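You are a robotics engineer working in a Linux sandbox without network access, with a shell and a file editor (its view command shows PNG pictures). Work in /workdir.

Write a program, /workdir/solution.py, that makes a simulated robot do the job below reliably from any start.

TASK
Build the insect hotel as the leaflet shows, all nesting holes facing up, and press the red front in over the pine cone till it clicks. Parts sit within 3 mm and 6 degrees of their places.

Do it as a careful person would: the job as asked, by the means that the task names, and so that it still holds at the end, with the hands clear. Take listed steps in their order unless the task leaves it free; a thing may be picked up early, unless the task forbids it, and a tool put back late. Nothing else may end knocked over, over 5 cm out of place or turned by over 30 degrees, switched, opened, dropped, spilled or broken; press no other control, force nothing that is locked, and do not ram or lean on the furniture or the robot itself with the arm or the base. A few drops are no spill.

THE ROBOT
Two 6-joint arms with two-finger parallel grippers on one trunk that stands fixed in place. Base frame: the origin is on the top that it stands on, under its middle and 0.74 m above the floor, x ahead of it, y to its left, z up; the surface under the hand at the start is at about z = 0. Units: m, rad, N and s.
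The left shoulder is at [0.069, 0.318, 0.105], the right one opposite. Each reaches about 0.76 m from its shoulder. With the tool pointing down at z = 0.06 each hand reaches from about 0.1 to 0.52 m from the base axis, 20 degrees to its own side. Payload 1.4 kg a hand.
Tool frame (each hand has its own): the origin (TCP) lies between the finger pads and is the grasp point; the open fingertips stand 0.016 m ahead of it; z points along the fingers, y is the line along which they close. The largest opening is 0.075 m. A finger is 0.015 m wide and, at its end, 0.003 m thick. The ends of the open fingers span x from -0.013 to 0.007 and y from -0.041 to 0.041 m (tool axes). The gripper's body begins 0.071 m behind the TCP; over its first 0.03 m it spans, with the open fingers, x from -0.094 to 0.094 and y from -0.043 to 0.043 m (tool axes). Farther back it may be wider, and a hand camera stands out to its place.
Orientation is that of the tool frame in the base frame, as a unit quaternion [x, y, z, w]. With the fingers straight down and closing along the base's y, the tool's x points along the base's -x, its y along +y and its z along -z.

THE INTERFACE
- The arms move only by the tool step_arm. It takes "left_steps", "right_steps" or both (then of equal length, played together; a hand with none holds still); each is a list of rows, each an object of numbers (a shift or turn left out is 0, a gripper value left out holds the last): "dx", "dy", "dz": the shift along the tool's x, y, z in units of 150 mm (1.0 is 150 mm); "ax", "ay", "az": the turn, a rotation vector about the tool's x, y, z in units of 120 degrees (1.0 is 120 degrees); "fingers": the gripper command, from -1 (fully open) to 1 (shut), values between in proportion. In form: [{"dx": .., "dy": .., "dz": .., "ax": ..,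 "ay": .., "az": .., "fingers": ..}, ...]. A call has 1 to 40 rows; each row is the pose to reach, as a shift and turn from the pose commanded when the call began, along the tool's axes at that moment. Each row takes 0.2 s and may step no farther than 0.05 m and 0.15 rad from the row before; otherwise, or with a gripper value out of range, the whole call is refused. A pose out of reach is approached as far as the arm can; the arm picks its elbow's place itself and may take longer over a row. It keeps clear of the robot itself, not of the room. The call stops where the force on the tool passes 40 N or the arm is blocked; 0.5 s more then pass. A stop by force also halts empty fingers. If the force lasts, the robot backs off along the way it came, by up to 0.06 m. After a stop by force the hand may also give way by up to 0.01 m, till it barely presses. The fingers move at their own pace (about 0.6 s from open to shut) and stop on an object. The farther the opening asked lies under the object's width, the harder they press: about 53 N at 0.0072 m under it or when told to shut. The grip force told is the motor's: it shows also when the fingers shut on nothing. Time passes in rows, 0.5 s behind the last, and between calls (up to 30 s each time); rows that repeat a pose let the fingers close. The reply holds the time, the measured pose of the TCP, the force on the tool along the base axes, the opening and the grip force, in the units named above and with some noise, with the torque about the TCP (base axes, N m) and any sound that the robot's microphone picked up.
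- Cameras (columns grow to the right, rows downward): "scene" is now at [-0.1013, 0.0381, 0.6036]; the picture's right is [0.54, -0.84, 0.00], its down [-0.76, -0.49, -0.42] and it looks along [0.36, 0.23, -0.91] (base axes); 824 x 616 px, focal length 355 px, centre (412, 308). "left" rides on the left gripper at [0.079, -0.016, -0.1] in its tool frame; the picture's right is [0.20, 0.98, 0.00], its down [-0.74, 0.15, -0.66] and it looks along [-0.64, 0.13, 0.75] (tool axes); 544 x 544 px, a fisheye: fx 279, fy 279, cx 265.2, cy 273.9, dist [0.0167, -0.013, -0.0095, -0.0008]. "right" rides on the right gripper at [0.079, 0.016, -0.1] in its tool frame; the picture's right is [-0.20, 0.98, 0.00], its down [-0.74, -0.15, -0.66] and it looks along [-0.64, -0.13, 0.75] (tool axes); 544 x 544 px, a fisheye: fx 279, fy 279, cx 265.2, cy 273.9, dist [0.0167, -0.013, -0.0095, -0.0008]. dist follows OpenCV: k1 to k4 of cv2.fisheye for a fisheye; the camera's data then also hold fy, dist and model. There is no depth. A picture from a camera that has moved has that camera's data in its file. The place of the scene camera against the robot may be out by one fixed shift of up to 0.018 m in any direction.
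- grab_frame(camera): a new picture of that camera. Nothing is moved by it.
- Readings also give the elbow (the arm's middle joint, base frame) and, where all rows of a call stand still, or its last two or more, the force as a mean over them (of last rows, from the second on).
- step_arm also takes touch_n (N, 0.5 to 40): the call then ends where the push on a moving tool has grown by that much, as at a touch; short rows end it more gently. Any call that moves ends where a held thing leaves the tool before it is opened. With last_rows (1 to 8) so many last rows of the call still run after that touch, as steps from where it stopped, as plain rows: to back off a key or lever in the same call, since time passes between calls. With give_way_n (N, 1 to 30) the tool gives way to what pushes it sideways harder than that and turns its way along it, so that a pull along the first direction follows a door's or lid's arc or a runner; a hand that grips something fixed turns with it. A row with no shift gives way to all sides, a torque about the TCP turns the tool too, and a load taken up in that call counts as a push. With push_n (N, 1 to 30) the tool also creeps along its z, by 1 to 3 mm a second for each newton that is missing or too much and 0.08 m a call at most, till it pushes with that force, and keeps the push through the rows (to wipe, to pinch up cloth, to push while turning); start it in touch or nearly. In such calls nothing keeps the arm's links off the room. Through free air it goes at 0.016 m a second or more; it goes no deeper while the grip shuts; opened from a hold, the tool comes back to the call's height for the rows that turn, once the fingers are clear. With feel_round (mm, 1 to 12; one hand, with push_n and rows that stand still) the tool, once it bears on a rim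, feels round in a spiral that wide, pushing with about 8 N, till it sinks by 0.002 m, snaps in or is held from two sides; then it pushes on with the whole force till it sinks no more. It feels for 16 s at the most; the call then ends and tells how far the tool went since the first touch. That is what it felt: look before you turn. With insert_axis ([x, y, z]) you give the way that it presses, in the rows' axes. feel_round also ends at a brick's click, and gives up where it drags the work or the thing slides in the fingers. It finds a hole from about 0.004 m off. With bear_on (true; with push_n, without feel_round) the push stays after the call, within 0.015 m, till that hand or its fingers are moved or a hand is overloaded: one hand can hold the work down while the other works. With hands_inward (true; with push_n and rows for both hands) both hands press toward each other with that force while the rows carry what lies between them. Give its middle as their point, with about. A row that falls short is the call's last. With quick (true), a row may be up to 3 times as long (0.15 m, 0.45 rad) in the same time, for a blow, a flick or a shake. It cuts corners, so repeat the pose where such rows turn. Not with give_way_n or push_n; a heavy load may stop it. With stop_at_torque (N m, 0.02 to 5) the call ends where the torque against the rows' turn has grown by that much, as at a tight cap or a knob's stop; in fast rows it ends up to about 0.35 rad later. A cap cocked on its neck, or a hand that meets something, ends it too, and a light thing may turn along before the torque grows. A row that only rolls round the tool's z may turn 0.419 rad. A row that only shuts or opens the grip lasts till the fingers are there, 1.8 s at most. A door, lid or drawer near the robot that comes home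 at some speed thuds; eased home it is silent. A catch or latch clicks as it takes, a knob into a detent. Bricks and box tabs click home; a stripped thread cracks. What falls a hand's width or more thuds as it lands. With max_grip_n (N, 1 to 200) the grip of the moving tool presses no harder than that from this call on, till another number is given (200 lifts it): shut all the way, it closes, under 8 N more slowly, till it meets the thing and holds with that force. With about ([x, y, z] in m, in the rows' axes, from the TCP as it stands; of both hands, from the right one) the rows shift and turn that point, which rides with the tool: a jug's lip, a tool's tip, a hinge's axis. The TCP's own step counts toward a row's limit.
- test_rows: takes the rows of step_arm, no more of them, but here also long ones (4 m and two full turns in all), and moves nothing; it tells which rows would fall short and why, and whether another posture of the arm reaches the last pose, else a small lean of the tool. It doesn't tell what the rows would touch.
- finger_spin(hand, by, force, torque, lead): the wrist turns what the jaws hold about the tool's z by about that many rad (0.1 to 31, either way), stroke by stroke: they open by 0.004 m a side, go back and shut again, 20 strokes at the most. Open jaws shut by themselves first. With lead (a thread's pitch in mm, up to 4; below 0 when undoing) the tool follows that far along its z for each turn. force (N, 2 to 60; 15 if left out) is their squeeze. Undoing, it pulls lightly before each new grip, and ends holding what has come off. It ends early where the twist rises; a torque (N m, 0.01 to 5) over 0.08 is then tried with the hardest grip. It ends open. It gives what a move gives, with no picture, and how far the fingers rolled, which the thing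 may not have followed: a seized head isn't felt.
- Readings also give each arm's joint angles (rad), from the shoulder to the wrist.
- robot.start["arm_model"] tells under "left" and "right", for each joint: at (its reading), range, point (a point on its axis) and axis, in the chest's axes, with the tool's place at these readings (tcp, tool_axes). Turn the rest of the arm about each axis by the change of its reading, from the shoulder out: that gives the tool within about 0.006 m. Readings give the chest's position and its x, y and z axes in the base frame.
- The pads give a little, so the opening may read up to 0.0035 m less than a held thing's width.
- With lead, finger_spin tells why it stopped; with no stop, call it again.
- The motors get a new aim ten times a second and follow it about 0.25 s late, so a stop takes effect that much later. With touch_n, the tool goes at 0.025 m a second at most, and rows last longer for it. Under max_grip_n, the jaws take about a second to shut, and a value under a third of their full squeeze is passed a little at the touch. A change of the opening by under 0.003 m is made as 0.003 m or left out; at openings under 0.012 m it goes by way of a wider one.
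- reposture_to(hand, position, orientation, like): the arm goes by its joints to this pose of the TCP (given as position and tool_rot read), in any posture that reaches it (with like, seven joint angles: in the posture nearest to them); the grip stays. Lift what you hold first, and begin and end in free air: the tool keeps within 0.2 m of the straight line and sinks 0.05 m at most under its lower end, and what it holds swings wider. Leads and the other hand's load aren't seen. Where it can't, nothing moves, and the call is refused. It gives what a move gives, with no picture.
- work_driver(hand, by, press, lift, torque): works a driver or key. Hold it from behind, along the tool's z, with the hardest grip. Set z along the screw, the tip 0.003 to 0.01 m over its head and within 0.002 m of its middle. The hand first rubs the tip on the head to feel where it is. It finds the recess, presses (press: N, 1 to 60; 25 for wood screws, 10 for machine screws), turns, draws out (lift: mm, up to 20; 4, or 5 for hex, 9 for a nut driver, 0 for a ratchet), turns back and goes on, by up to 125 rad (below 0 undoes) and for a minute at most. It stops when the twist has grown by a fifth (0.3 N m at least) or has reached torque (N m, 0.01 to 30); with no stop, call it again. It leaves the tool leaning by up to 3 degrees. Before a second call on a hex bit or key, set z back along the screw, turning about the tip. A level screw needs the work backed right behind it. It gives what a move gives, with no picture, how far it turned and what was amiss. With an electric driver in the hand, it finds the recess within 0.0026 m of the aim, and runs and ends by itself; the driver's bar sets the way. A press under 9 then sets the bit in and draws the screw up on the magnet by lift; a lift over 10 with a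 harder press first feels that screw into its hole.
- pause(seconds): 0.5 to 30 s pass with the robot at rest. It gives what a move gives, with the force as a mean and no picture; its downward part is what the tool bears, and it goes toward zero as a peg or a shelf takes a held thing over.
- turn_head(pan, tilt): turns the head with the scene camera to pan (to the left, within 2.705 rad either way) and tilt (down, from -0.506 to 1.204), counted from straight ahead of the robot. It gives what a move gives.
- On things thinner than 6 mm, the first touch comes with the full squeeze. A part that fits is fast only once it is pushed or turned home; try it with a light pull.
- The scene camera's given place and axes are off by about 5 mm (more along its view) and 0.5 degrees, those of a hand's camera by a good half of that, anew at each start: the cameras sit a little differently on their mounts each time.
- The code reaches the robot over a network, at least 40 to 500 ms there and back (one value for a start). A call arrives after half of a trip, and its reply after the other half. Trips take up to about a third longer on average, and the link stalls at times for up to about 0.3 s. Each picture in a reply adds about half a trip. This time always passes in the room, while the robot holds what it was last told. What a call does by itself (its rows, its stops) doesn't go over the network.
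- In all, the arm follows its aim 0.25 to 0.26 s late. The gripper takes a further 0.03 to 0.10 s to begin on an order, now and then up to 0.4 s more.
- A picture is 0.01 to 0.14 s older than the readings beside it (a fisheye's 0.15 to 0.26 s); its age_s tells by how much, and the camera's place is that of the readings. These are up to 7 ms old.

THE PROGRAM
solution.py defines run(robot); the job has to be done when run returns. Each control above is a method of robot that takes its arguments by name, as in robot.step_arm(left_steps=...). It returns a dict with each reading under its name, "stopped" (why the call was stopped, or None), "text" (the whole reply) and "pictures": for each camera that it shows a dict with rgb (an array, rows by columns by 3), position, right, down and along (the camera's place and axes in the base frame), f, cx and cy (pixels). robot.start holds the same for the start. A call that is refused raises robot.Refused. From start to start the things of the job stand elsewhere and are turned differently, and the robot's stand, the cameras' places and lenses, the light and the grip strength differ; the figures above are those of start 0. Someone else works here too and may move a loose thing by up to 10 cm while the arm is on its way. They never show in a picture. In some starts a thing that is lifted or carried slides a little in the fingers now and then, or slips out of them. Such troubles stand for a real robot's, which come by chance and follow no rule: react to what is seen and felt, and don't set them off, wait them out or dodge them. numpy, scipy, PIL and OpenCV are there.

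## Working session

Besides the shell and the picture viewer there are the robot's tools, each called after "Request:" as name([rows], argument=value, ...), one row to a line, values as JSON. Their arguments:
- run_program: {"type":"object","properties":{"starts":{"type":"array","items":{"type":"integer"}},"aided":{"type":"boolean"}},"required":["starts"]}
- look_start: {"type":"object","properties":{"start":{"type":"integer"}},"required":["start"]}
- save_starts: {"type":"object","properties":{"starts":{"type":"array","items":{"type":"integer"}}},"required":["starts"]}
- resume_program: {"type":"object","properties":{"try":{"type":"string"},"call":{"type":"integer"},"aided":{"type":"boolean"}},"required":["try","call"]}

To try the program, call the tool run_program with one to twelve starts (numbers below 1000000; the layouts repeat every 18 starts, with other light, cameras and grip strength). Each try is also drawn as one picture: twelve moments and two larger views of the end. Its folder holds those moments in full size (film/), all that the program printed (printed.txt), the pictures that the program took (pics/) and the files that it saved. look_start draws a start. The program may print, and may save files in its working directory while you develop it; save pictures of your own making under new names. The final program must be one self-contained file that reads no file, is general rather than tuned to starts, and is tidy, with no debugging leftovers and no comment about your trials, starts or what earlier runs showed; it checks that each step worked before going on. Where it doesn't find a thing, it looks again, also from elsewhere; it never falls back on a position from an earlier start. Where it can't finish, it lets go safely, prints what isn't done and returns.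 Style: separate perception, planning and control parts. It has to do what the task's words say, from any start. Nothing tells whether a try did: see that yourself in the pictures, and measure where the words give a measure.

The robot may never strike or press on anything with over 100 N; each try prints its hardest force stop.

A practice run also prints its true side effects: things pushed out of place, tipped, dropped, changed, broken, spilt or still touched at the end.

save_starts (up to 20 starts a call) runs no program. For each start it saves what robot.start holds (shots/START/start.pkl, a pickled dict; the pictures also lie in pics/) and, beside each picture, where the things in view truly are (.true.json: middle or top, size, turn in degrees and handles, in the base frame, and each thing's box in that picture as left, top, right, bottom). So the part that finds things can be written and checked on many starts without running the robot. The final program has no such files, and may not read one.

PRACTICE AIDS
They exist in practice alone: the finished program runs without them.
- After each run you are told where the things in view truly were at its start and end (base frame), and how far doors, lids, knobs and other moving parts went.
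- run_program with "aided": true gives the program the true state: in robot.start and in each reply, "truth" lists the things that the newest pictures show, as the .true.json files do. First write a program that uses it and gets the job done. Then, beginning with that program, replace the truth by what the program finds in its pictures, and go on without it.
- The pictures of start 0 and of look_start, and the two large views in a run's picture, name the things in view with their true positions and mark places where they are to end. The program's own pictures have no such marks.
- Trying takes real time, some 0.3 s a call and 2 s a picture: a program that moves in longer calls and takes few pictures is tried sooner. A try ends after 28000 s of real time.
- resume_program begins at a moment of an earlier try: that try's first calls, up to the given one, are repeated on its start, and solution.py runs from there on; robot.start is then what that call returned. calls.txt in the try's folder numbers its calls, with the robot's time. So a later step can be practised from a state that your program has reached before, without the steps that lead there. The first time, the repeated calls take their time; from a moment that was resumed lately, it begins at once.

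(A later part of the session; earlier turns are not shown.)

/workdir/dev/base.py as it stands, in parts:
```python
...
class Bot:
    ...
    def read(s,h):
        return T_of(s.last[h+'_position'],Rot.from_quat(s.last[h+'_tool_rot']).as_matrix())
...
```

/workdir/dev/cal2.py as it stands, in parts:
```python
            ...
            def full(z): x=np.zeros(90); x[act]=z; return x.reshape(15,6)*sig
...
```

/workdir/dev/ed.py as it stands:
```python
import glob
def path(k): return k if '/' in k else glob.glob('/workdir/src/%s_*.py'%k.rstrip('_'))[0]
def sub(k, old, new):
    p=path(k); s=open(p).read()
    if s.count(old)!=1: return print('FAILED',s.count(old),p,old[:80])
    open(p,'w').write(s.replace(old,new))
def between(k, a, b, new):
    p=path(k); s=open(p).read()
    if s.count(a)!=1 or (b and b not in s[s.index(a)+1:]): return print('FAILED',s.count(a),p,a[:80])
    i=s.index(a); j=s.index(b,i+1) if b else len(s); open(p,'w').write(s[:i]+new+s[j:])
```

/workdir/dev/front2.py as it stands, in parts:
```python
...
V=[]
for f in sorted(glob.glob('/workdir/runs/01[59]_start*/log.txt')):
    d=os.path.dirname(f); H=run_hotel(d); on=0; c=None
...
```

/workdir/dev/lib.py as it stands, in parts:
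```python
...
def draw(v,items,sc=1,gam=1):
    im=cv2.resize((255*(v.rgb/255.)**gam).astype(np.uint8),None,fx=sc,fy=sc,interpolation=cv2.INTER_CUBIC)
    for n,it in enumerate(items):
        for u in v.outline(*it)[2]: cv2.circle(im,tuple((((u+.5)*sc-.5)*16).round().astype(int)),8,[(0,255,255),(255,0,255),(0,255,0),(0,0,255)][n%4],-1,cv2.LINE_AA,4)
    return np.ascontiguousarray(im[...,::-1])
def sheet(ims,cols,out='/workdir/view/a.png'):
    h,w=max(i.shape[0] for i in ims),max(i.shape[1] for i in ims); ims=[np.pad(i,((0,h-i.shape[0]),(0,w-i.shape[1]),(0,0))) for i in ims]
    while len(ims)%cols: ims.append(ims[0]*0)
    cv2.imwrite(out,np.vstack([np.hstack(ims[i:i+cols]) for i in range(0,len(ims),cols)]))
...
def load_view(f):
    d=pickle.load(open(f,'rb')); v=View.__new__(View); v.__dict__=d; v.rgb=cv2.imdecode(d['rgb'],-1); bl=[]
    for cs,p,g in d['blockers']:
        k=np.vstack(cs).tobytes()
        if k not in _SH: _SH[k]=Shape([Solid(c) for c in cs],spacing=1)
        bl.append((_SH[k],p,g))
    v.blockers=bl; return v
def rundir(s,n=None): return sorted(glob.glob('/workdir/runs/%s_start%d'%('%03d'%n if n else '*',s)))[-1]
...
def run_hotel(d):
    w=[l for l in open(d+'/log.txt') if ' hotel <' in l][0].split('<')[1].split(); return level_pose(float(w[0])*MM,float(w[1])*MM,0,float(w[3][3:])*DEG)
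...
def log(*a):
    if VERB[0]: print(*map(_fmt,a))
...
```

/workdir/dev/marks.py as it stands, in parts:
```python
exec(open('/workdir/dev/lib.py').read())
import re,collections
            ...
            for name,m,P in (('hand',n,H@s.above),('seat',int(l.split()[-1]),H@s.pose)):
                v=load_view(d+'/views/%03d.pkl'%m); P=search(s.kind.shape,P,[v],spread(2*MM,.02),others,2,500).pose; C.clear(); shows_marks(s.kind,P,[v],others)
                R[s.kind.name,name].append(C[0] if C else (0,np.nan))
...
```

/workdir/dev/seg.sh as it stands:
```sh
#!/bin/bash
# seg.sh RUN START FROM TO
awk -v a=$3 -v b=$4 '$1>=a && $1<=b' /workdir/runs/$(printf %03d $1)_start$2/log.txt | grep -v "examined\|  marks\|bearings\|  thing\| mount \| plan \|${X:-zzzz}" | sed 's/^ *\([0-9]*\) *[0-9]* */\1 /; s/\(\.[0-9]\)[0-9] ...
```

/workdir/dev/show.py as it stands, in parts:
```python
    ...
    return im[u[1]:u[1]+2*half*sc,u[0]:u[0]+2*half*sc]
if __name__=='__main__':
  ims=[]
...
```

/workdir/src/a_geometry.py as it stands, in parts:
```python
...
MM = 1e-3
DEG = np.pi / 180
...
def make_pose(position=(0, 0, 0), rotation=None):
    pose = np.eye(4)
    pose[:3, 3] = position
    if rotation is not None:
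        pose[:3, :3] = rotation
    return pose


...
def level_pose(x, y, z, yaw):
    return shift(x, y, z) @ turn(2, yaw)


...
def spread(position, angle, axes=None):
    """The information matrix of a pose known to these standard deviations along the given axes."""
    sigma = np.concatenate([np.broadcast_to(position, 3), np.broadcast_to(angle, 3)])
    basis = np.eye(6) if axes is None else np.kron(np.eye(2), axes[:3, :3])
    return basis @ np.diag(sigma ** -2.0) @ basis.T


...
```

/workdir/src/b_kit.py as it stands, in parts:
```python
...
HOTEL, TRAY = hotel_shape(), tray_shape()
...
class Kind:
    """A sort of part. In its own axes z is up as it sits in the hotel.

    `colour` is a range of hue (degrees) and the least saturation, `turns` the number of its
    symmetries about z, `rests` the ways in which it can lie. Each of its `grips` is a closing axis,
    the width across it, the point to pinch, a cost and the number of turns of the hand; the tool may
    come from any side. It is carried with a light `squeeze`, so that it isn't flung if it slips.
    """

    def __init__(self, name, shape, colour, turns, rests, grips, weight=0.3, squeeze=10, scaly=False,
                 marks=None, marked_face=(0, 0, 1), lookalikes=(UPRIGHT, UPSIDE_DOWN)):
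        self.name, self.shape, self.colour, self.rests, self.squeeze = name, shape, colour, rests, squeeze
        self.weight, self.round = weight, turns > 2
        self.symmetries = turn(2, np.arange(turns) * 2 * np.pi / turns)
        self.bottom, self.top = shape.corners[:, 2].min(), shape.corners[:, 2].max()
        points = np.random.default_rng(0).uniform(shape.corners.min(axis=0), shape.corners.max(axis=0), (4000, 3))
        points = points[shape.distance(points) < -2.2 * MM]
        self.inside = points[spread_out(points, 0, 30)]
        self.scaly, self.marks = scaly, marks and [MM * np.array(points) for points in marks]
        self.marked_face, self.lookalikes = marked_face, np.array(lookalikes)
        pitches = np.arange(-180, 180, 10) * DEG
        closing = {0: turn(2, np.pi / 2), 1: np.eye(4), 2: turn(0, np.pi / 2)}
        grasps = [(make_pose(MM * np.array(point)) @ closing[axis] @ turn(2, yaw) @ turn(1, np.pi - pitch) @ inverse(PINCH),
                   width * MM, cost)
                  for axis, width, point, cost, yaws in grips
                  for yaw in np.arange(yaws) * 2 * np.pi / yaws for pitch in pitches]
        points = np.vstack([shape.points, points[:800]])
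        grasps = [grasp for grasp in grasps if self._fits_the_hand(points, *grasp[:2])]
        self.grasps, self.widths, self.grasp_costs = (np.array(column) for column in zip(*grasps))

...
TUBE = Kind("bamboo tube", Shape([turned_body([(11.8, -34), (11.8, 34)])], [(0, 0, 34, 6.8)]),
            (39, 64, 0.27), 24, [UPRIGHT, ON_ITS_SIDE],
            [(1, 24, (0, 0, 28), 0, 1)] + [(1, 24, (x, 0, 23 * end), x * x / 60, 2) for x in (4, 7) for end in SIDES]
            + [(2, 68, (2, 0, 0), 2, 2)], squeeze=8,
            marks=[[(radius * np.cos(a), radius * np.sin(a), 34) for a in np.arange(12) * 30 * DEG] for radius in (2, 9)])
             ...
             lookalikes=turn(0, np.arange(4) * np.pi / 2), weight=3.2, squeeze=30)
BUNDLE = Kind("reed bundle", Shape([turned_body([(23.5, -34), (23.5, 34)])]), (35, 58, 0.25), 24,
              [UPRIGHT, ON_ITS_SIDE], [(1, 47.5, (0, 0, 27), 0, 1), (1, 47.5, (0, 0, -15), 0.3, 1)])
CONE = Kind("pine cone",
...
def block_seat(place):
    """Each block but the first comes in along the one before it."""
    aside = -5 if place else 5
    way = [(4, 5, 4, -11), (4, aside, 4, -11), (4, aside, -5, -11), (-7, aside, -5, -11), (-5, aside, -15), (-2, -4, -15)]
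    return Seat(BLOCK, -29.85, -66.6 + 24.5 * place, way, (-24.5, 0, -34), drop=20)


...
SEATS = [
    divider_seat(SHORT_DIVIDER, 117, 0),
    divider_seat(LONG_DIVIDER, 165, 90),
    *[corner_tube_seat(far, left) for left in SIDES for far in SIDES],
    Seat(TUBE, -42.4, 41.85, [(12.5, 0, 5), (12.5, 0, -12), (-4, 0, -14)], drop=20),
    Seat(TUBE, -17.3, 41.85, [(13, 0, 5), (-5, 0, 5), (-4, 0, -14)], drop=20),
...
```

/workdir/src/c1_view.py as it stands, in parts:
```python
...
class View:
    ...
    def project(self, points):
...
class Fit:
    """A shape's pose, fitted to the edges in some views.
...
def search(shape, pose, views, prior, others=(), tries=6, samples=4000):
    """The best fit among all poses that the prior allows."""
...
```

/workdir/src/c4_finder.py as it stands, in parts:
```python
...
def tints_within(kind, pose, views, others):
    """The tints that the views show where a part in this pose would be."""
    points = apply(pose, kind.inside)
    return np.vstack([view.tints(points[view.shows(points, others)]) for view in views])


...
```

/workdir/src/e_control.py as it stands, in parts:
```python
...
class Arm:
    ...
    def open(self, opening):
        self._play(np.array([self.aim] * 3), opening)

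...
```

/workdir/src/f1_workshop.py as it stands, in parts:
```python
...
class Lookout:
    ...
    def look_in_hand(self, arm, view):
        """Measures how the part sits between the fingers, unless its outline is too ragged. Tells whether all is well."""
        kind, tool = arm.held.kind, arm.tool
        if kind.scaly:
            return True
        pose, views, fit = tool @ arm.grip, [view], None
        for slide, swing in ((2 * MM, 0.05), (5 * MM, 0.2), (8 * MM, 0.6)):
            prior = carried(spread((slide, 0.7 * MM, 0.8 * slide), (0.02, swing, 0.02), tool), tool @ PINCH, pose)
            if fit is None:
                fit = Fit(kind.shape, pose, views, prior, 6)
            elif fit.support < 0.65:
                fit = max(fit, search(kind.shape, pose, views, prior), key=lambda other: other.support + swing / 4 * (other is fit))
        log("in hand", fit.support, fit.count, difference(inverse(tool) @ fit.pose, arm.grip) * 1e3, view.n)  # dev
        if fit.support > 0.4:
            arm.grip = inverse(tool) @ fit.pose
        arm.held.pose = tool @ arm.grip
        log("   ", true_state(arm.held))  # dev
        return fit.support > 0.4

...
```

```bash
cd /workdir && cat > dev/bund.py <<'EOF'
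exec(open('/workdir/dev/lib.py').read())
V=[]
for f in sorted(glob.glob('/workdir/runs/01[59]_start*/log.txt')):
    d=os.path.dirname(f); H=run_hotel(d); on=0; c=None
    for l in open(f):
        if ' LEG ' in l: on='reed bundle' in l and 'to None' in l and 'LYING' not in l.split('grasp')[0]; k=0
        if on and 'closely reed' in l and not c:
            w=l.split('<')[1].replace('yaw','').split(); c=1; V.append([load_view(d+'/views/%03d.pkl'%int(l.split()[-1])),level_pose(*np.array(list(map(float,w[:3])))*MM,float(w[3])*DEG),d[-2:]])
        if on and ' in hand ' in l:
            k+=1
            if k==2 and c==1: c=2; v=load_view(d+'/views/%03d.pkl'%int(l.split()[-1])); V.append([v,H@SEATS[12].above,d[-2:]])
if __name__=='__main__':
    ims=[]
    for v,p,n in V[-12:]:
        F=Fit(BUNDLE.shape,p,[v],spread(3*MM,.03),6); print(n,F.support)
        c=v.project(p[None,:3,3])[0].astype(int); im=draw(v,[(BUNDLE.shape,F.pose)],2); im=np.pad(im,((200,200),(200,200),(0,0)))
        ims.append(im[c[1]*2+200-160:c[1]*2+200+160,c[0]*2+200-160:c[0]*2+200+160])
    sheet(ims,4)
EOF
python dev/bund.py
```

```text
25 0.5942730081810577
25 0.4685233447524586
31 0.5898994135230768
31 0.47608185196758374
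32 0.6289155345093022
32 0.514467373787745
33 0.581982919581815
33 0.5015040979191454
34 0.6475046751068818
34 0.5055246627507
53 0.6747236749624139
53 0.46331422537246125
```

View /workdir/view/a.png

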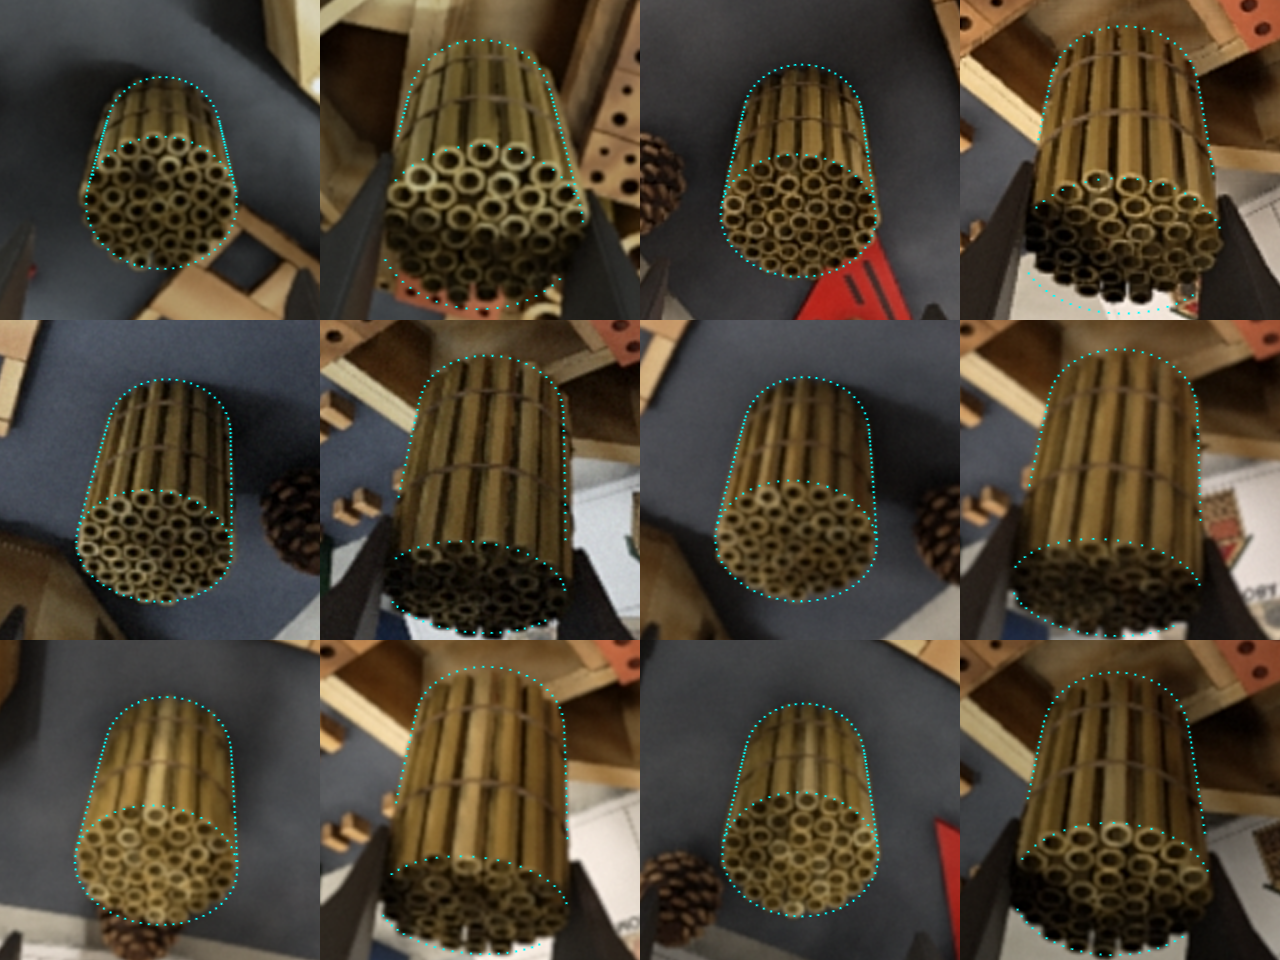

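```bash
cd /workdir && cat > dev/inhand.py <<'EOF'
import glob,re,sys,numpy as np,collections
np.set_printoptions(precision=1,suppress=True,linewidth=200)
D=collections.defaultdict(list)
for f in sorted(glob.glob('/workdir/runs/%s_start*/log.txt'%sys.argv[1])):
    L=open(f).read().split('\n')
    for i,l in enumerate(L):
        if ' LEG ' in l: kind=re.search(r'LEG (.*?) (left|right)',l)[1]; n=0
        if ' in hand ' in l:
            n+=1; s=float(l.split()[4]); ch=np.array(l.split('[')[1].split(']')[0].split(),float)
            t=np.array(L[i+1].split('[')[1].split(']')[0].split(),float) if 'TRUE' in L[i+1] else np.full(3,np.nan)
            D[kind].append((f.split('start')[1][:-8],l.split()[0],n,s,ch,t))
for k,R in D.items():
    s=np.array([r[3] for r in R]); c=np.array([np.linalg.norm(r[4][:3]) for r in R]); a=np.array([np.linalg.norm(r[4][3:]) for r in R]); t=np.array([np.linalg.norm(r[5]) for r in R])
    q=lambda x:np.nanpercentile(x,[50,90,100])
    print('%-14s n%3d supp'%(k,len(R)),np.percentile(s*100,[0,10,50]),'chg',q(c),'rot',q(a),'err',q(t))
    for r in R:
        if np.linalg.norm(r[5])>float(sys.argv[2]): print('      ',*r)
EOF
python dev/inhand.py 019 5; grep -h -A8 "LEG reed" runs/019*/log.txt | grep " shut " | awk '{print $4}' | tr '\n' ' '; sed -n '/^class EdgeMatches/,$p' src/c1_view.py; grep -n -A8 "def for_edges_of" src/c1_view.py
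```

```text
short divider  n 18 supp [62.7 68.1 78.8] chg [0.8 1.9 2.5] rot [11.9 19.3 22. ] err [1.7 2.6 3.3]
long divider   n 18 supp [70.8 74.1 83.3] chg [1.1 2.5 2.9] rot [10.8 22.4 22.8] err [2.4 3.2 3.4]
bamboo tube    n160 supp [63.3 71.2 79.6] chg [0.9 1.6 3.9] rot [10.6 23.3 42.5] err [2.3 3.7 7.3]
       25 327 1 0.838 [-1.8  0.3  0.9  1.  -7.5 12.1] [-0.4 -3.8  3.6]
       25 331 2 0.912 [-0.9  0.4  0.9  0.5 -6.5  6.6] [3.  0.2 4.8]
       25 376 1 0.785 [-3.1  0.2  2.3 10.6 -8.3 19.1] [-4.8  0.5  1.5]
       25 380 2 0.811 [-1.3  0.4  1.5 -2.4 -5.1 -3.6] [-4.   3.8  3. ]
       25 393 1 0.865 [ 0.1 -0.4 -1.3  5.3  0.8 -9.6] [ 4.4 -5.2 -2.7]
drilled block  n 72 supp [58.8 68.4 81.6] chg [ 0.4  0.9 27.6] rot [  8.2  16.1 202.3] err [1.2 1.9 3. ]
nesting brick  n 24 supp [68.8 71.  78.5] chg [0.5 1.  2.1] rot [ 3.8  7.6 14.3] err [1.3 2.6 4.2]
reed bundle    n 31 supp [47.5 50.  58.1] chg [ 1.4  6.4 17.8] rot [ 15.4  50.7 618.3] err [ 2.6 13.6 39.9]
       20 298 2 0.603 [ -11.6   -1.7    0.7  -10.6 -615.5  -30.7] [-8.1 10.2 -1.7]
       20 301 3 0.559 [ -0.5   1.5  -0.7 -46.7 -15.9 -11.6] [ 9.1 -6.4  7.9]
       31 320 2 0.56 [-7.7 -0.1 10.8 13.6 76.4 -4.2] [-6.7  6.3  6.8]
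       31 330 3 0.693 [  6.3  -0.8  -0.5   7.4 618.1  11.5] [-15.7  15.4  11.5]
       31 338 4 0.658 [ 3.5  0.2 -3.2 -4.  27.6 -0. ] [-15.1  16.7  -5.3]
       31 345 5 0.81 [-12.   -0.7  13.1   3.3 -38.8   6.4] [-0.9  1.8 39.8]
       32 530 3 0.541 [-0.3 -0.   0.2  0.3 -3.7 -1.3] [-3.7  2.3  3.1]
       32 536 4 0.554 [ 0.2 -0.1 -0.5 -1.3  1.1 -1.6] [-3.3  2.8  2.7]
pine cone      n 14 supp [35.2 36.1 43.1] chg [3.2 6.7 9.2] rot [0.5 0.8 0.9] err [3.4 6.3 8.8]
       22 452 1 0.447 [-3.   0.9 -3.1 -0.4 -0.1  0.4] [ 4.1 -0.3 -3.9]
       33 561 1 0.394 [ 0.1  0.2 -1.1  0.6 -0.2 -0.2] [ 5.9  1.4 -2.5]
       33 563 2 0.37 [-1.1  0.8  0.8 -0.4  0.5 -0.1] [ 4.5  0.8 -2.6]
       34 442 2 0.435 [-3.9  0.9  5.4 -0.1  0.1 -0.1] [-7.6 -1.   4.3]
red front      n 29 supp [60.5 63.6 68.2] chg [1.  4.  5.2] rot [ 17.4  71.2 133.1] err [nan nan nan]
roof board     n 52 supp [39.1 59.1 73.9] chg [0.9 1.9 2.8] rot [ 6.5 13.1 23.1] err [  3.7 635.5 661.2]
       19 513 2 0.688 [-0.8  0.1  1.   8.6 -0.6 -0.2] [  -2.9 -358.7  -74.3]
       20 480 1 0.592 [ 0.2 -0.1 -0.1 -5.5 15.3  5.2] [  3.6 410.5 -22. ]
       20 482 2 0.88 [ 0.1  0.1 -1.3  5.2 -4.1 -1.8] [214.8 599.2 -12.9]
       20 493 1 0.805 [ 0.4 -0.  -0.8  0.5  0.   2.1] [218.4 598.  -11.2]
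       20 497 2 0.752 [-0.   0.3 -0.9  1.3 -1.6 -4.4] [  0.1 114.5 -75.5]
       22 529 1 0.624 [-0.2  0.1 -0.9 -5.7 -1.  -2.1] [  2.6 413.5 -24.2]
       22 531 2 0.84 [-0.2 -0.4  1.9 -4.3  2.   0.5] [ 98.4 536.9 -11.8]
       22 545 1 0.726 [-0.5  0.2  0.2 -9.2 -6.6  0.3] [ 98.4 534.8 -14.1]
       22 549 2 0.65 [ 0.2  0.1  0.2  2.  12.4  0.7] [ -1.4 115.  -77.6]
       32 800 1 0.496 [ 0.1  0.2 -1.5 -5.5  6.2  0.4] [  0.8 411.8 -24.4]
       32 802 2 0.847 [ 0.1 -0.1  0.4  0.8 -7.   0.2] [199.  604.1 -11.6]
       32 815 1 0.832 [-0.1  0.  -0.6 -1.6 -3.4  3.5] [201.5 602.5 -12.4]
       32 819 2 0.699 [ 0.1  0.3 -0.9  0.7 -0.8 -5. ] [ -0.6 116.4 -75.2]
       33 673 1 0.518 [-0.1  0.  -0.4 -7.9  7.1  2.8] [  3.5 411.  -23.6]
       33 676 2 0.843 [-0.2  0.1 -1.3  6.  -5.5 -0.4] [203.1 595.  -12.8]
       33 687 1 0.758 [-0.7 -0.2 -1.   2.4 -5.4 -2.3] [204.6 590.7 -12.4]
       33 691 2 0.708 [ 0.1  0.3  0.6 -5.4  4.8 -0.7] [  1.5 115.5 -75. ]
       34 549 1 0.627 [ 0.3 -0.3 -0.2 -7.  10.3  4.7] [  1.6 411.6 -21.3]
       34 552 2 0.825 [-0.1  0.  -0.4  2.3 -3.1 -0.8] [290.9 593.6 -13.2]
       34 564 1 0.851 [-0.   0.  -0.1 -8.1 -2.6  3.3] [288.3 592.4  -9.8]
       34 568 2 0.759 [ 0.   0.4 -1.4  1.1 -0.4 -2.2] [ -1.3 115.2 -76.5]
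       53 411 1 0.391 [ -0.8  -0.1  -0.8 -12.2  -4.6  -1.8] [ -0.4  66.8 -22.2]
       53 414 2 0.911 [ -0.9  -0.6   1.8 -15.   -2.2  -3.1] [ 247.9 -106.6  -11.1]
       53 432 2 0.705 [ 0.4 -0.1 -0.5  2.3  4.2 -2.5] [   0.1 -352.2  -76.6]
47 47.1 46.7 47.3 46.8 47.2 47 47.1 46.9 47.3 46.9 47.2 class EdgeMatches:
    """The edges that a picture shows near the outline of a shape."""

    FAINTEST = 2.0

    def __init__(self, view, shape, pose, reach, others=()):
        self.view = view
        self.chosen, points, self.pixels, self.normals = view.outline(shape, pose, others)
        self.local = shape.points[self.chosen]
        sight = apply(inverse(pose), view.eye) - self.local
        crease = np.sum(sight * shape.first[self.chosen], axis=1) * np.sum(sight * shape.second[self.chosen], axis=1) > 0
        self.worth = np.where(shape.on_hole[self.chosen], 0.05, np.where(crease, 0.35, 1.0))
        if not len(points):
            return
        strength = view.edge_strength(self.pixels, self.normals, reach + 1)
        before, here, after = strength[:, :-2], strength[:, 1:-1], strength[:, 2:]
        peak = (here >= before) & (here > after) & (here > self.FAINTEST)
        fraction = 0.5 * (after - before) / np.maximum(2 * here - before - after, 1e-6)
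        self.offsets = np.arange(-reach, reach + 1) + np.where(peak, fraction, 0.0)
        self.salience = peak * here ** 2 / (here ** 2 + 25.0) * np.sqrt(here / strength.max(axis=1, keepdims=True).clip(1e-6))
        moved = view.project(points[:, None] + 0.1 * MM * np.eye(3)) - self.pixels[:, None]
        self.pull = np.sum(moved * self.normals[:, None], axis=2) / (0.1 * MM)

    def residuals(self, pose, tolerance):
        """For each sample the way to its likeliest edge (pixels), that edge's weight, and the Jacobian."""
        points = apply(pose, self.local)
        moved = np.sum((self.view.project(points) - self.pixels) * self.normals, axis=1)
        gaps = self.offsets - moved[:, None]
        weights = self.salience / (1 + (gaps / tolerance) ** 2) ** 2
        best = np.arange(len(gaps)), weights.argmax(axis=1)
        return gaps[best], weights[best], np.hstack([self.pull, np.cross(points - pose[:3, 3], self.pull)])


class Fit:
    """A shape's pose, fitted to the edges in some views.

    `prior` is the information that ties it to `expected`. `support` is the share of the outline
    that the pictures confirm, `count` the number of samples in view, `information` what they tell.
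    """

    NOISE = 0.8

    def __init__(self, shape, pose, views, prior, reach=6, others=(), expected=None):
        expected = pose if expected is None else expected
        self.pose, self.support, self.count, self.information = pose, 0.0, 0, np.zeros((6, 6))
        for reach in [step for step in (24, 12, 6, 3) if step <= reach] + [2]:
            matches = [EdgeMatches(view, shape, self.pose, reach, others) for view in views]
            matches = [match for match in matches if len(match.chosen)]
            if not matches:
                self.support, self.count = 0.0, 0
                return
            for tolerance in reach * np.array([0.8, 0.6, 0.45, 0.45]):
                gaps, weights, jacobian = self._stack(matches, tolerance)
                weighted = jacobian.T * weights / (self.NOISE * max(1.0, reach / 3)) ** 2
                self.information = weighted @ jacobian
                pull = weighted @ gaps - prior @ difference(self.pose, expected)
                self.pose = nudged(self.pose, np.linalg.solve(self.information + prior, pull))
        weights = self._stack(matches, 1.8)[1]
        self.support, self.count = np.average(weights, weights=np.concatenate([m.worth for m in matches])), len(weights)

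    def _stack(self, matches, tolerance):
        return [np.concatenate(column) for column in zip(*(m.residuals(self.pose, tolerance) for m in matches))]


def edge_score(view, shape, poses, blur, others=()):
    """How well the picture's edges run along the shape's outline, for a stack of similar poses."""
    chosen, _, _, normals = view.outline(shape, poses[0], others)
    stride = 1 + len(chosen) // 150
    chosen, normals = chosen[::stride], normals[::stride]
    if len(chosen) < 8:
        return np.zeros(len(poses))
    points = shape.points[chosen] @ poses[:, :3, :3].transpose(0, 2, 1) + poses[:, None, :3, 3]
    doubled = np.stack([normals[:, 0] ** 2 - normals[:, 1] ** 2, 2 * normals[:, 0] * normals[:, 1]], axis=1)
    return np.sum(sample(view.edge_map(blur), view.project(points)) * doubled, axis=2).mean(axis=1)


def search(shape, pose, views, prior, others=(), tries=6, samples=4000):
    """The best fit among all poses that the prior allows."""
    changes = np.random.default_rng(0).multivariate_normal(np.zeros(6), np.linalg.inv(prior), samples)
    changes[0] = 0
    poses = nudged(pose, changes)
    scores = sum(edge_score(view, shape, poses, 4.0, others) for view in views)
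    fits = [Fit(shape, start, views, prior, 12, others, pose) for start in poses[np.argsort(-scores)[:tries]]]
    return max(fits, key=lambda fit: fit.support)
44:    def for_edges_of(self, kind):
45-        """The view in which to fit such a part: for a scaly one, one that shows its silhouette only."""
46-        if not kind.scaly:
47-            return self
48-        view = copy.copy(self)
49-        tints = tints_of(cv2.GaussianBlur(self.rgb / self.white, (0, 0), 1.5))
50-        mask = cv2.GaussianBlur(120.0 * has_colour(tints, kind.colour) + 120.0 * looks_scaly(tints), (0, 0), 2)
51-        view.rgb = np.dstack([mask.astype(np.uint8)] * 3)
52-        return view
numpy/lib/_nanfunctions_impl.py:1406: RuntimeWarning: All-NaN slice encountered
  return _nanquantile_unchecked(
```

```bash
cd /workdir && grep -H " in hand " runs/01[3-9]_start*/log.txt | python3 -c "
import sys,numpy as np
for l in sys.stdin:
    c=np.array(l.split('[')[1].split(']')[0].split(),float)
    if np.linalg.norm(c[:3])>4.5 or np.linalg.norm(c[3:])>70:
        f=l.split(':')[0]; n=int(l.split(':')[1].split()[0]); k=[x for x in open(f) if ' LEG ' in x and int(x.split()[0])<n][-1].split()[4]
        if k not in('cone','front'): print(f[5:-8],n,k,l.split('in hand')[1].strip())
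"; X="reached\|hotel" dev/seg.sh 19 33 322 345; echo; X="hotel" dev/seg.sh 19 34 270 300
```

```text
015_start18 220 tube 0.839 70 [5.1 -0.2 -3.9 0.0 220.7 1.2] 70
015_start18 250 tube 0.824 74 [3.3 -0.1 -2.5 3.3 133.0 -1.0] 76
015_start18 291 tube 0.845 76 [6.8 0.2 -5.3 -8.1 285.1 -0.5] 83
015_start18 363 tube 0.878 74 [1.6 0.1 -0.7 5.2 128.5 -3.4] 98
015_start23 549 tube 0.837 27 [-0.1 0.4 0.4 0.0 91.8 -2.2] 155
015_start24 529 board 0.64 161 [6.6 2.7 -7.9 -54.7 21.3 25.7] 153
015_start24 543 board 0.802 157 [-4.0 -1.4 4.8 -14.6 -80.3 1.6] 155
015_start27 333 block 0.898 70 [-1.1 0.4 1.6 -7.2 -102.3 -5.8] 104
015_start28 331 tube 0.858 53 [5.8 0.3 0.8 -4.8 28.1 4.2] 106
015_start29 429 block 0.768 112 [0.6 0.5 8.3 -9.7 -16.9 6.1] 113
015_start29 728 board 0.779 156 [2.6 0.2 4.8 -1.1 -13.4 -4.1] 188
019_start20 298 bundle 0.603 95 [-11.6 -1.7 0.7 -10.6 -615.5 -30.7] 88
019_start31 320 bundle 0.56 97 [-7.7 -0.1 10.8 13.6 76.4 -4.2] 97
019_start31 330 bundle 0.693 81 [6.3 -0.8 -0.5 7.4 618.1 11.5] 98
019_start31 338 bundle 0.658 79 [3.5 0.2 -3.2 -4.0 27.6 -0.0] 99
019_start31 345 bundle 0.81 86 [-12.0 -0.7 13.1 3.3 -38.8 6.4] 100
019_start32 521 bundle 0.609 99 [-3.0 -0.4 5.3 3.2 30.7 2.3] 168
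019_start33 265 block 0.842 152 [-0.9 0.5 27.6 -15.9 180.9 89.1] 81
328 in hand 0.795 70 [-0.2 -0.1 0.1 6.8 -1.4 6.1] 97
328 T [1.1 -1.4 0.1] tilt 11
329 start [-2.2 -0.9 -2.1] room -8.3
333 MISHAP the drilled block doesn't go in
336 in hand 0.9 70 [0.1 -0.0 0.1 0.9 5.9 -3.7] 98
336 T [-1.2 -2.1 0.2] tilt 2
337 put down [0.9 -1.6 -0.2 -5.3 -10.5 0.9]
339 LEG drilled block right <409.8 -522.1 34.0 yaw-120.0 lean0.0,0.0> grasp <407.7 -520.9 69.7 yaw150.0 lean8.6,-5.0 DOWN> to None
341 closely drilled block <410.5 -524.1 33.6 yaw-118.4 lean-0.7,0.1> 0.918 1 [0.8 -2.0 -0.4 -2.5 -11.8 27.1] 99
344 at grasp [-0.6 -0.4 0.3] T [-0.7 -0.9 0.3] tilt 0
345 shut 49 49 [-0.5 -0.7 0.1 1.2 -5.7 0.5]

271 at grasp [-0.3 0.4 -0.5] T [-0.2 0.7 0.9] tilt 90
272 shut 48.8 49 [-0.3 1.1 -1.8 2.0 3.7 6.4]
274 in hand 0.867 71 [-0.3 0.0 -0.1 7.4 -14.5 7.9] 84
274 T [-0.3 0.1 0.5] tilt 90
278 in hand 0.824 71 [0.0 -0.1 0.2 6.3 -2.1 3.5] 85
278 T [0.7 -1.0 -0.3] tilt 11
279 start [-0.9 -1.3 -2.3] room -6.81
282 reached [-2.4 3.6 52.0] [-2.1 -3.9 37.0] [46.5 -8.0 8.2] [-2.3, -1.4, 3.0]
286 in hand 0.823 71 [-0.1 -0.1 0.1 5.5 -8.0 2.3] 86
286 T [0.7 -1.0 -0.1] tilt 10
287 start [-0.9 -1.2 -2.4] room -6.69
290 reached [-2.4 3.7 52.0] [-2.1 -4.0 37.0] [43.5 -4.7 12.7] [-0.3, 0.7, 3.8]
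294 in hand 0.768 71 [-0.0 -0.0 -0.2 6.1 7.2 2.7] 87
294 T [0.9 -0.8 -0.3] tilt 11
295 start [-0.5 -1.6 -1.6] room -6.93
297 reached [-1.1 3.9 52.3] [-2.1 -3.9 37.0] [48.5 -10.3 15.5] [-1.8, 0.0, 3.8]
298 MISHAP the drilled block doesn't go in
```

```bash
cd /workdir; grep "SEATED drilled\|LEG drilled" runs/019_start34/log.txt | cut -c1-170 | head -12; dev/seg.sh 19 33 300 334 | grep -v " T \|hotel"; cat > /tmp/v.py <<'EOF'
exec(open('/workdir/dev/lib.py').read())
ims=[]
for s,n,seat in ((34,82,10),(34,85,10),(34,87,10),(33,97,10)):
    d=rundir(s,19); v=load_view(d+'/views/%03d.pkl'%n); H=run_hotel(d)
    ims.append(draw(v,[],1)[60:480,60:480])
sheet(ims,4)
EOF
python /tmp/v.py
```

```text
 207  579 LEG drilled block right <264.1 -298.4 45.2 yaw0.0 lean-0.1,0.0> grasp <264.0 -296.0 80.9 yaw90.0 lean0.1,-10.0 DOWN> to None
 226  622 SEATED drilled block 0.79 [-0.5 0.3 0.2 11.7 5.2 1.8] TRUE-believed [-1.21 0.66 -0.00] tilt 0 [] 70
 226  622 LEG drilled block right <183.1 -219.8 34.1 yaw116.1 lean-0.1,0.0> grasp <182.0 -217.6 69.8 yaw116.1 lean4.5,-9.0 DOWN> to None
 243  660 SEATED drilled block 0.897 [-0.5 0.1 1.2 5.2 5.2 -0.2] TRUE-believed [-0.92 0.66 -0.00] tilt 0 [] 75
 249  687 LEG drilled block right <169.4 -161.1 12.3 yaw103.6 lean-76.4,-13.6 LYING> grasp <141.1 -167.8 20.0 yaw-166.4 lean0.8,-0.7 DOWN> to <120.9 -563.0 12.0 yaw-120.0
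 265  724 LEG drilled block right <120.9 -563.0 12.0 yaw60.0 lean-60.0,30.0 LYING> grasp <94.0 -547.5 19.4 yaw-30.0 lean25.7,-14.5 DOWN> to None
 304  824 LEG drilled block right <225.9 -563.4 34.0 yaw-150.0 lean0.0,0.0> grasp <224.8 -561.3 69.7 yaw120.0 lean5.0,-8.6 DOWN> to None
 322  867 SEATED drilled block 0.761 [-0.1 -0.4 -0.1 -10.1 -3.5 6.3] TRUE-believed [-1.52 -0.03 -0.00] tilt 0 [] 93
 579 1531 SEATED drilled block 0.619 [-0.5 -0.7 0.5 -7.2 1.5 0.8] TRUE-believed [-1.57 -0.28 -0.00] tilt 0 [] 158
 579 1531 SEATED drilled block 0.71 [-0.5 0.0 0.3 12.1 -2.1 -3.9] TRUE-believed [-2.50 0.74 -0.00] tilt 0 [] 158
 579 1531 SEATED drilled block 0.708 [-0.4 -0.7 0.8 2.8 -3.6 11.5] TRUE-believed [-1.99 0.58 -0.00] tilt 0 [] 158
300 closely drilled block <95.9 -474.9 12.3 yaw120.0 lean-59.9,-30.1 LYING> 0.892 1 [1.1 2.0 0.3 3.5 8.2 0.9] 92
304 shut 49 49 [0.5 1.3 -1.3 4.1 2.1 1.0]
306 in hand 0.871 71 [0.4 0.1 -0.2 10.4 -19.3 16.9] 94
311 in hand 0.797 70 [0.1 -0.0 -0.1 -2.1 6.6 2.5] 95
312 start [-1.3 -1.4 -2.0] room -8.28
316 reached [-1.7 3.0 52.2] [-2.1 -4.0 37.0] [43.4 -5.6 15.3] [-0.7, -0.9, 3.0]
320 in hand 0.809 70 [-0.0 -0.0 0.1 0.3 -2.3 -0.3] 96
321 start [-0.9 -1.2 -2.0] room -8.14
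324 reached [-2.1 3.0 52.1] [-2.1 -4.0 37.0] [42.8 -9.3 14.7] [-1.6, -0.4, 3.0]
328 in hand 0.795 70 [-0.2 -0.1 0.1 6.8 -1.4 6.1] 97
329 start [-2.2 -0.9 -2.1] room -8.3
332 reached [0.3 4.2 51.8] [-2.1 -4.0 37.0] [48.0 -19.8 12.7] [-0.5, -0.4, 2.5]
333 MISHAP the drilled block doesn't go in
```

View /workdir/view/a.png

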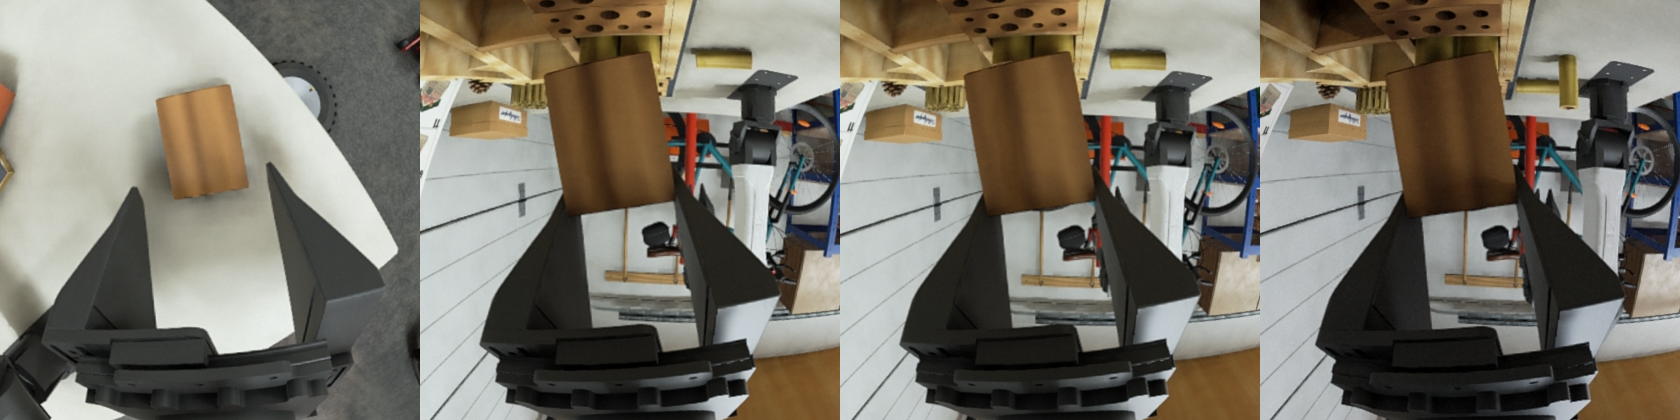

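```bash
cd /workdir && python - <<'EOF'
exec(open('/workdir/dev/ed.py').read())
sub('b','''    """Each block but the first comes in along the one before it."""
    aside = -5 if place else 5
    way = [(4, 5, 4, -11), (4, aside, 4, -11), (4, aside, -5, -11), (-7, aside, -5, -11), (-5, aside, -15), (-2, -4, -15)]
''','''    """Each block but the first comes in along the one before it, with its lower edge against it."""
    aside, lean = (-5, 3) if place else (5, 0)
    way = [(4, 5, 4, -11, lean), (4, aside, 4, -11, lean), (4, aside, -5, -11, lean), (-7, aside, -5, -11, lean),
           (-5, aside, -15, 0, lean), (-2, -4, -15)]
''')
sub('b','weight=0.3, squeeze=10, scaly=False,','weight=0.3, squeeze=10, clarity=0.65, scaly=False,')
sub('b','self.weight, self.round = weight, turns > 2','self.weight, self.clarity, self.round = weight, clarity, turns > 2')
sub('b','''so that it isn't flung if it slips.
''','''so that it isn't flung if it slips.
    `clarity` is the share of its outline that a picture should confirm.
''')
sub('b','(1, 47.5, (0, 0, -15), 0.3, 1)])','(1, 47.5, (0, 0, -15), 0.3, 1)], clarity=0.43)')
sub('f1','elif fit.support < 0.65:','elif fit.support < kind.clarity:')
EOF
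dev/seg.sh 19 53 362 378 | grep -v " T "; echo; grep -B3 "forget" runs/019_start32/log.txt runs/019_start20/log.txt -h | grep -v bearings | cut -c1-150 | head -40
```

```text
365 hotel 0.759 645 [-1.6 0.0 -0.2 1.9 1.5 -2.4] 110
365 LEG red front left <413.3 331.4 15.8 yaw0.5 lean-0.1,-0.0> grasp <410.1 333.2 39.0 yaw150.5 lean17.4,-9.7 DOWN> to None
369 closely red front <413.6 330.5 16.8 yaw-0.5 lean-0.4,0.7> 0.681 1 [0.3 -0.9 1.0 -11.8 -5.5 -16.4] 111
372 at grasp [-1.2 0.1 0.6] 
373 shut 15.1 15 [-1.3 -0.8 -1.7 -3.3 6.2 -0.6]
375 in hand 0.676 247 [-0.7 0.4 5.1 13.5 -131.4 -16.4] 113
375 
375 MISHAP a pose is out of reach
377 in hand 0.605 246 [-0.1 0.2 0.7 2.2 2.7 -1.4] 114
377 
378 put down [-0.5 0.5 0.6 1.9 0.1 -3.8]

 219  683 plan bamboo tube 1.4 [1.32 1.33]
 219  683 LEG bamboo tube left <224.9 396.1 46.4 yaw16.8 lean-0.6,-0.1> grasp <222.8 396.5 82.2 yaw-13.3 lean20.0,-4.4 DOWN> to None
 222  691 closely bamboo tube <224.7 395.8 46.0 yaw16.8 lean-0.3,0.1> 0.851 0.9 [-0.3 -0.3 -0.5 -2.6 5.9 1.7] 70
 223  692 forget bamboo tube <224.7 395.8 46.0 yaw16.8 lean-0.3,0.1>
 223  692 forget bamboo tube <175.4 329.2 33.8 yaw-13.6 lean-0.3,-0.1>
--
 292  885 plan bamboo tube 1.39 [1.32 1.33]
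 292  885 LEG bamboo tube left <224.6 395.4 46.8 yaw6.8 lean-0.4,0.2> grasp <222.7 396.2 82.7 yaw-23.1 lean18.7,-7.9 DOWN> to None
 295  896 closely bamboo tube <225.2 395.1 45.9 yaw6.9 lean-0.3,0.1> 0.792 0.9 [0.59 -0.21 -0.92 1.41 2.11 0.50] 95
 296  897 forget bamboo tube <225.2 395.1 45.9 yaw6.9 lean-0.3,0.1>
--
 352 1056 plan bamboo tube 1.39 [1.33 1.33]
 352 1056 LEG bamboo tube left <224.9 395.1 46.2 yaw-2.5 lean-0.2,0.1> grasp <223.2 396.2 82.1 yaw-32.5 lean16.9,-10.7 DOWN> to None
 355 1067 closely bamboo tube <224.2 395.8 45.4 yaw-2.5 lean-0.2,0.4> 0.826 0.9 [-0.6 0.6 -0.8 -3.8 -1.3 -0.1] 117
 356 1068 forget bamboo tube <224.2 395.8 45.4 yaw-2.5 lean-0.2,0.4>
--
 641 1856 at grasp [-0.11 0.20 -0.12] TRUE-believed [0.70 -0.55 0.20] tilt 0 []
 642 1859 shut 39.1 41 [0.1 0.4 -2.7 1.9 1.4 4.2]
 643 1861   ! left 5 stopped: stopped in row 4 (left hand): the held thing left the tool; the commanded pose is now the measured one
 644 1862 forget pine cone <455.9 177.4 55.6 yaw2.6 lean-0.0,-0.3>
--
 304  847 plan reed bundle 1.67 [0.61 0.31]
 304  847 LEG reed bundle left <413.0 502.8 34.0 yaw90.0 lean0.0,0.0> grasp <413.0 499.2 68.2 yaw-90.0 lean0.0,20.0 DOWN> to None
 306  851 closely reed bundle <425.6 514.9 35.8 yaw89.6 lean-0.3,0.1> 0.354 0.7 [12.7 12.0 1.8 -1.2 -5.2 -6.5] 90
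 306  851 forget reed bundle <413.0 502.8 34.0 yaw90.0 lean0.0,0.0>
```

```bash
cd /workdir; sed -n '1,/^class EdgeMatches/p' src/c1_view.py | head -135; cat > /tmp/v.py <<'EOF'
exec(open('/workdir/dev/lib.py').read())
d=rundir(32,19); v=load_view(d+'/views/071.pkl'); H=run_hotel(d)
for p in ((.2247,.3958,.046),(.1754,.3292,.034)):
    print(tints_within(TUBE,make_pose(p),[v],[]).T, v.white)
im=draw(v,[(TUBE.shape,make_pose((.2247,.3958,.046))),(TUBE.shape,make_pose((.1754,.3292,.034))),(HOTEL,H)],3)
c=(v.project(np.array([[.22,.3,.04]]))[0]*3).astype(int); print(c)
sheet([im[max(c[1]-300,0):c[1]+300,max(c[0]-400,0):c[0]+600]],1)
EOF
python /tmp/v.py
```

```text
# =============================================================================
# Perception
# =============================================================================

class View:
    """A picture with its lens, the camera's pose and the things known to stand in its way.

    A hand's view also keeps the arm's `angles`, the `certainty` of its pose and, once measured, its pose `in_hotel`.
    """

    def __init__(self, picture):
        axes = np.array([picture["right"], picture["down"], picture["along"]], float).T
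        self.pose = make_pose(picture["position"], Rotation.from_matrix(axes).as_matrix())
        self.rgb = np.asarray(picture["rgb"], np.uint8)
        self.focal = np.array([picture["f"], picture.get("fy", picture["f"])], float)
        self.centre = np.array([picture["cx"], picture["cy"]], float)
        self.fisheye = np.array(picture["dist"], float) if picture.get("model") == "fisheye" else None
        self.blockers = []
        self.angles = self.certainty = self.in_hotel = None
        self.white = np.full(3, 180.0)

    @functools.lru_cache(maxsize=8)
    def channels(self):
        """Brightness and two colour differences."""
        red, green, blue = cv2.split(self.rgb.astype(np.float32))
        return cv2.merge([cv2.GaussianBlur(0.3 * red + 0.5 * green + 0.2 * blue, (0, 0), 0.6),
                          cv2.GaussianBlur(red - green, (0, 0), 0.9),
                          cv2.GaussianBlur(0.5 * (red + green) - blue, (0, 0), 0.9)])

    @functools.lru_cache(maxsize=8)
    def smoothed(self):
        return cv2.GaussianBlur(self.rgb, (0, 0), 1.0)

    def colours(self, points):
        """Red, green and blue where the points show, with the table taken as white."""
        pixels = np.clip(self.project(points).round().astype(int), 0, np.array(self.rgb.shape[1::-1]) - 1)
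        return self.smoothed()[pixels[..., 1], pixels[..., 0]] / self.white

    def tints(self, points):
        return tints_of(self.colours(points))

    def for_edges_of(self, kind):
        """The view in which to fit such a part: for a scaly one, one that shows its silhouette only."""
        if not kind.scaly:
            return self
        view = copy.copy(self)
        tints = tints_of(cv2.GaussianBlur(self.rgb / self.white, (0, 0), 1.5))
        mask = cv2.GaussianBlur(120.0 * has_colour(tints, kind.colour) + 120.0 * looks_scaly(tints), (0, 0), 2)
        view.rgb = np.dstack([mask.astype(np.uint8)] * 3)
        return view

    @property
    def eye(self):
        return self.pose[:3, 3]

    def project(self, points):
        local = (points - self.eye) @ self.pose[:3, :3]
        if self.fisheye is None:
            return self.centre + self.focal * local[..., :2] / np.maximum(local[..., 2:], 1e-3)
        radius = np.maximum(np.hypot(local[..., 0], local[..., 1]), 1e-9)
        angle = np.minimum(np.arctan2(radius, local[..., 2]), 1.4)
        bent = angle * np.polyval([*self.fisheye[::-1], 1.0], angle ** 2)
        return self.centre + self.focal * local[..., :2] * (bent / radius)[..., None]

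    def contains(self, pixels, border=4):
        size = np.array(self.rgb.shape[1::-1])
        inside = np.all((pixels >= border) & (pixels < size - 1 - border), axis=-1)
        if self.fisheye is not None:
            inside &= np.linalg.norm(pixels - self.centre, axis=-1) < 1.07 * self.focal[0] - border
        return inside

    def shows(self, points, others=()):
        """Which points lie in the picture and not behind a blocker or another (shape, pose)."""
        shown = self.contains(self.project(points))
        for shape, pose, grown in [*self.blockers, *((shape, pose, 0.7 * MM) for shape, pose in others)]:
            back = inverse(pose)
            eye = apply(back, self.eye)
            local = apply(back, points)
            near = shown & (np.linalg.norm(np.cross(eye, unit(local - eye)), axis=1) < shape.radius + grown)
            if near.any():
                shown[near] = ~shape.hides(local[near], eye, grown)
        return shown

    def outline(self, shape, pose, others=()):
        """The shape's visible edge samples: indices, points, pixels and normals in the picture."""
        chosen = shape.visible(apply(inverse(pose), self.eye))
        chosen = chosen[self.shows(apply(pose, shape.points[chosen]), others)]
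        points = apply(pose, shape.points[chosen])
        pixels = self.project(points)
        along = self.project(points + 0.1 * MM * shape.tangents[chosen] @ pose[:3, :3].T) - pixels
        return chosen, points, pixels, unit(along)[:, ::-1] * [1, -1]

    def edge_strength(self, pixels, normals, reach):
        """The contrast across each edge sample at whole pixel steps from -reach to reach."""
        steps = np.arange(-reach - 0.5, reach + 1)[None, :, None]
        line = pixels[:, None] + steps * normals[:, None]
        along = (normals[:, ::-1] * [1, -1])[:, None]
        profile = sum(sample(self.channels(), line + side * along) for side in (-1.5, 0, 1.5)) / 3
        return np.linalg.norm(np.diff(profile, axis=1), axis=2)

    @functools.lru_cache(maxsize=6)
    def edge_map(self, blur):
        """Where there are edges and how they run: their normals at the doubled angle, blurred."""
        dy, dx = np.gradient(self.channels(), axis=(0, 1))
        xx, yy, xy = (dx * dx).sum(axis=2), (dy * dy).sum(axis=2), (dx * dy).sum(axis=2)
        return cv2.GaussianBlur(np.dstack([xx - yy, 2 * xy]) / (xx + yy + 100.0)[..., None], (0, 0), blur)


def tints_of(colours):
    """Hue, saturation and value."""
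    if not colours.size:
        return colours
    return cv2.cvtColor(colours.astype(np.float32).reshape(1, -1, 3), cv2.COLOR_RGB2HSV).reshape(colours.shape)


def has_colour(tints, colour):
    lowest, highest, palest = colour
    return ((tints[..., 0] - lowest) % 360 <= highest - lowest) & (tints[..., 1] >= palest) & (tints[..., 2] > 0.05)


def looks_scaly(tints):
    """Tells the cone from the wood around it."""
    return has_colour(tints, SCALES_COLOUR) & (tints[..., 2] < 0.6)


def likeness(tints, colour):
    """One for the colour itself, zero for the grey of table and mat, and a share for what may be any part."""
    return np.where(has_colour(tints, colour), 1.0, 0.4 * has_colour(tints, ANY_PART))


def sample(image, pixels):
    """The image's values at a two-dimensional array of pixels."""
    return cv2.remap(image, pixels.astype(np.float32), None, cv2.INTER_LINEAR, borderMode=cv2.BORDER_REPLICATE)
[[229.06 225.25 225.42 225.25 229.48 224.12 225.34 225.25 224.04 220.88 224.12 223.95 228.84 229.58 225.42 225.25 224.21 220.82 225.17 224.21 225.34 224.04 225.42 229.69 224.12 224.12 225.25 225.34
  225.34]
 [  0.12   0.13   0.13   0.13   0.13   0.12   0.13   0.13   0.12   0.13   0.12   0.12   0.12   0.13   0.13   0.13   0.12   0.13   0.13   0.12   0.13   0.12   0.13   0.13   0.12   0.12   0.13   0.13
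    0.13]
 [  0.52   0.54   0.53   0.54   0.55   0.53   0.53   0.54   0.53   0.53   0.53   0.54   0.53   0.54   0.53   0.54   0.52   0.54   0.54   0.52   0.53   0.53   0.53   0.54   0.53   0.53   0.54   0.53
    0.53]] [202.07 195.   189.06]
[[229.92 223.83 224.73 224.46 224.46 223.04 229.14 225.17 226.06 229.68 228.9  225.25 225.94 220.76 223.76 222.98 229.87 229.42 223.04 225.01 229.03 228.84 225.01 223.17 228.85 229.55 224.82 225.34
  224.05]
 [  0.11   0.15   0.12   0.12   0.12   0.14   0.11   0.13   0.14   0.12   0.16   0.13   0.13   0.13   0.12   0.14   0.13   0.12   0.14   0.13   0.12   0.12   0.13   0.14   0.11   0.12   0.13   0.13
    0.12]
 [  0.4    0.6    0.49   0.42   0.51   0.58   0.42   0.54   0.56   0.45   0.25   0.54   0.5    0.54   0.46   0.58   0.49   0.46   0.58   0.4    0.48   0.53   0.4    0.57   0.43   0.45   0.49   0.53
    0.44]] [202.07 195.   189.06]
[735 995]
```

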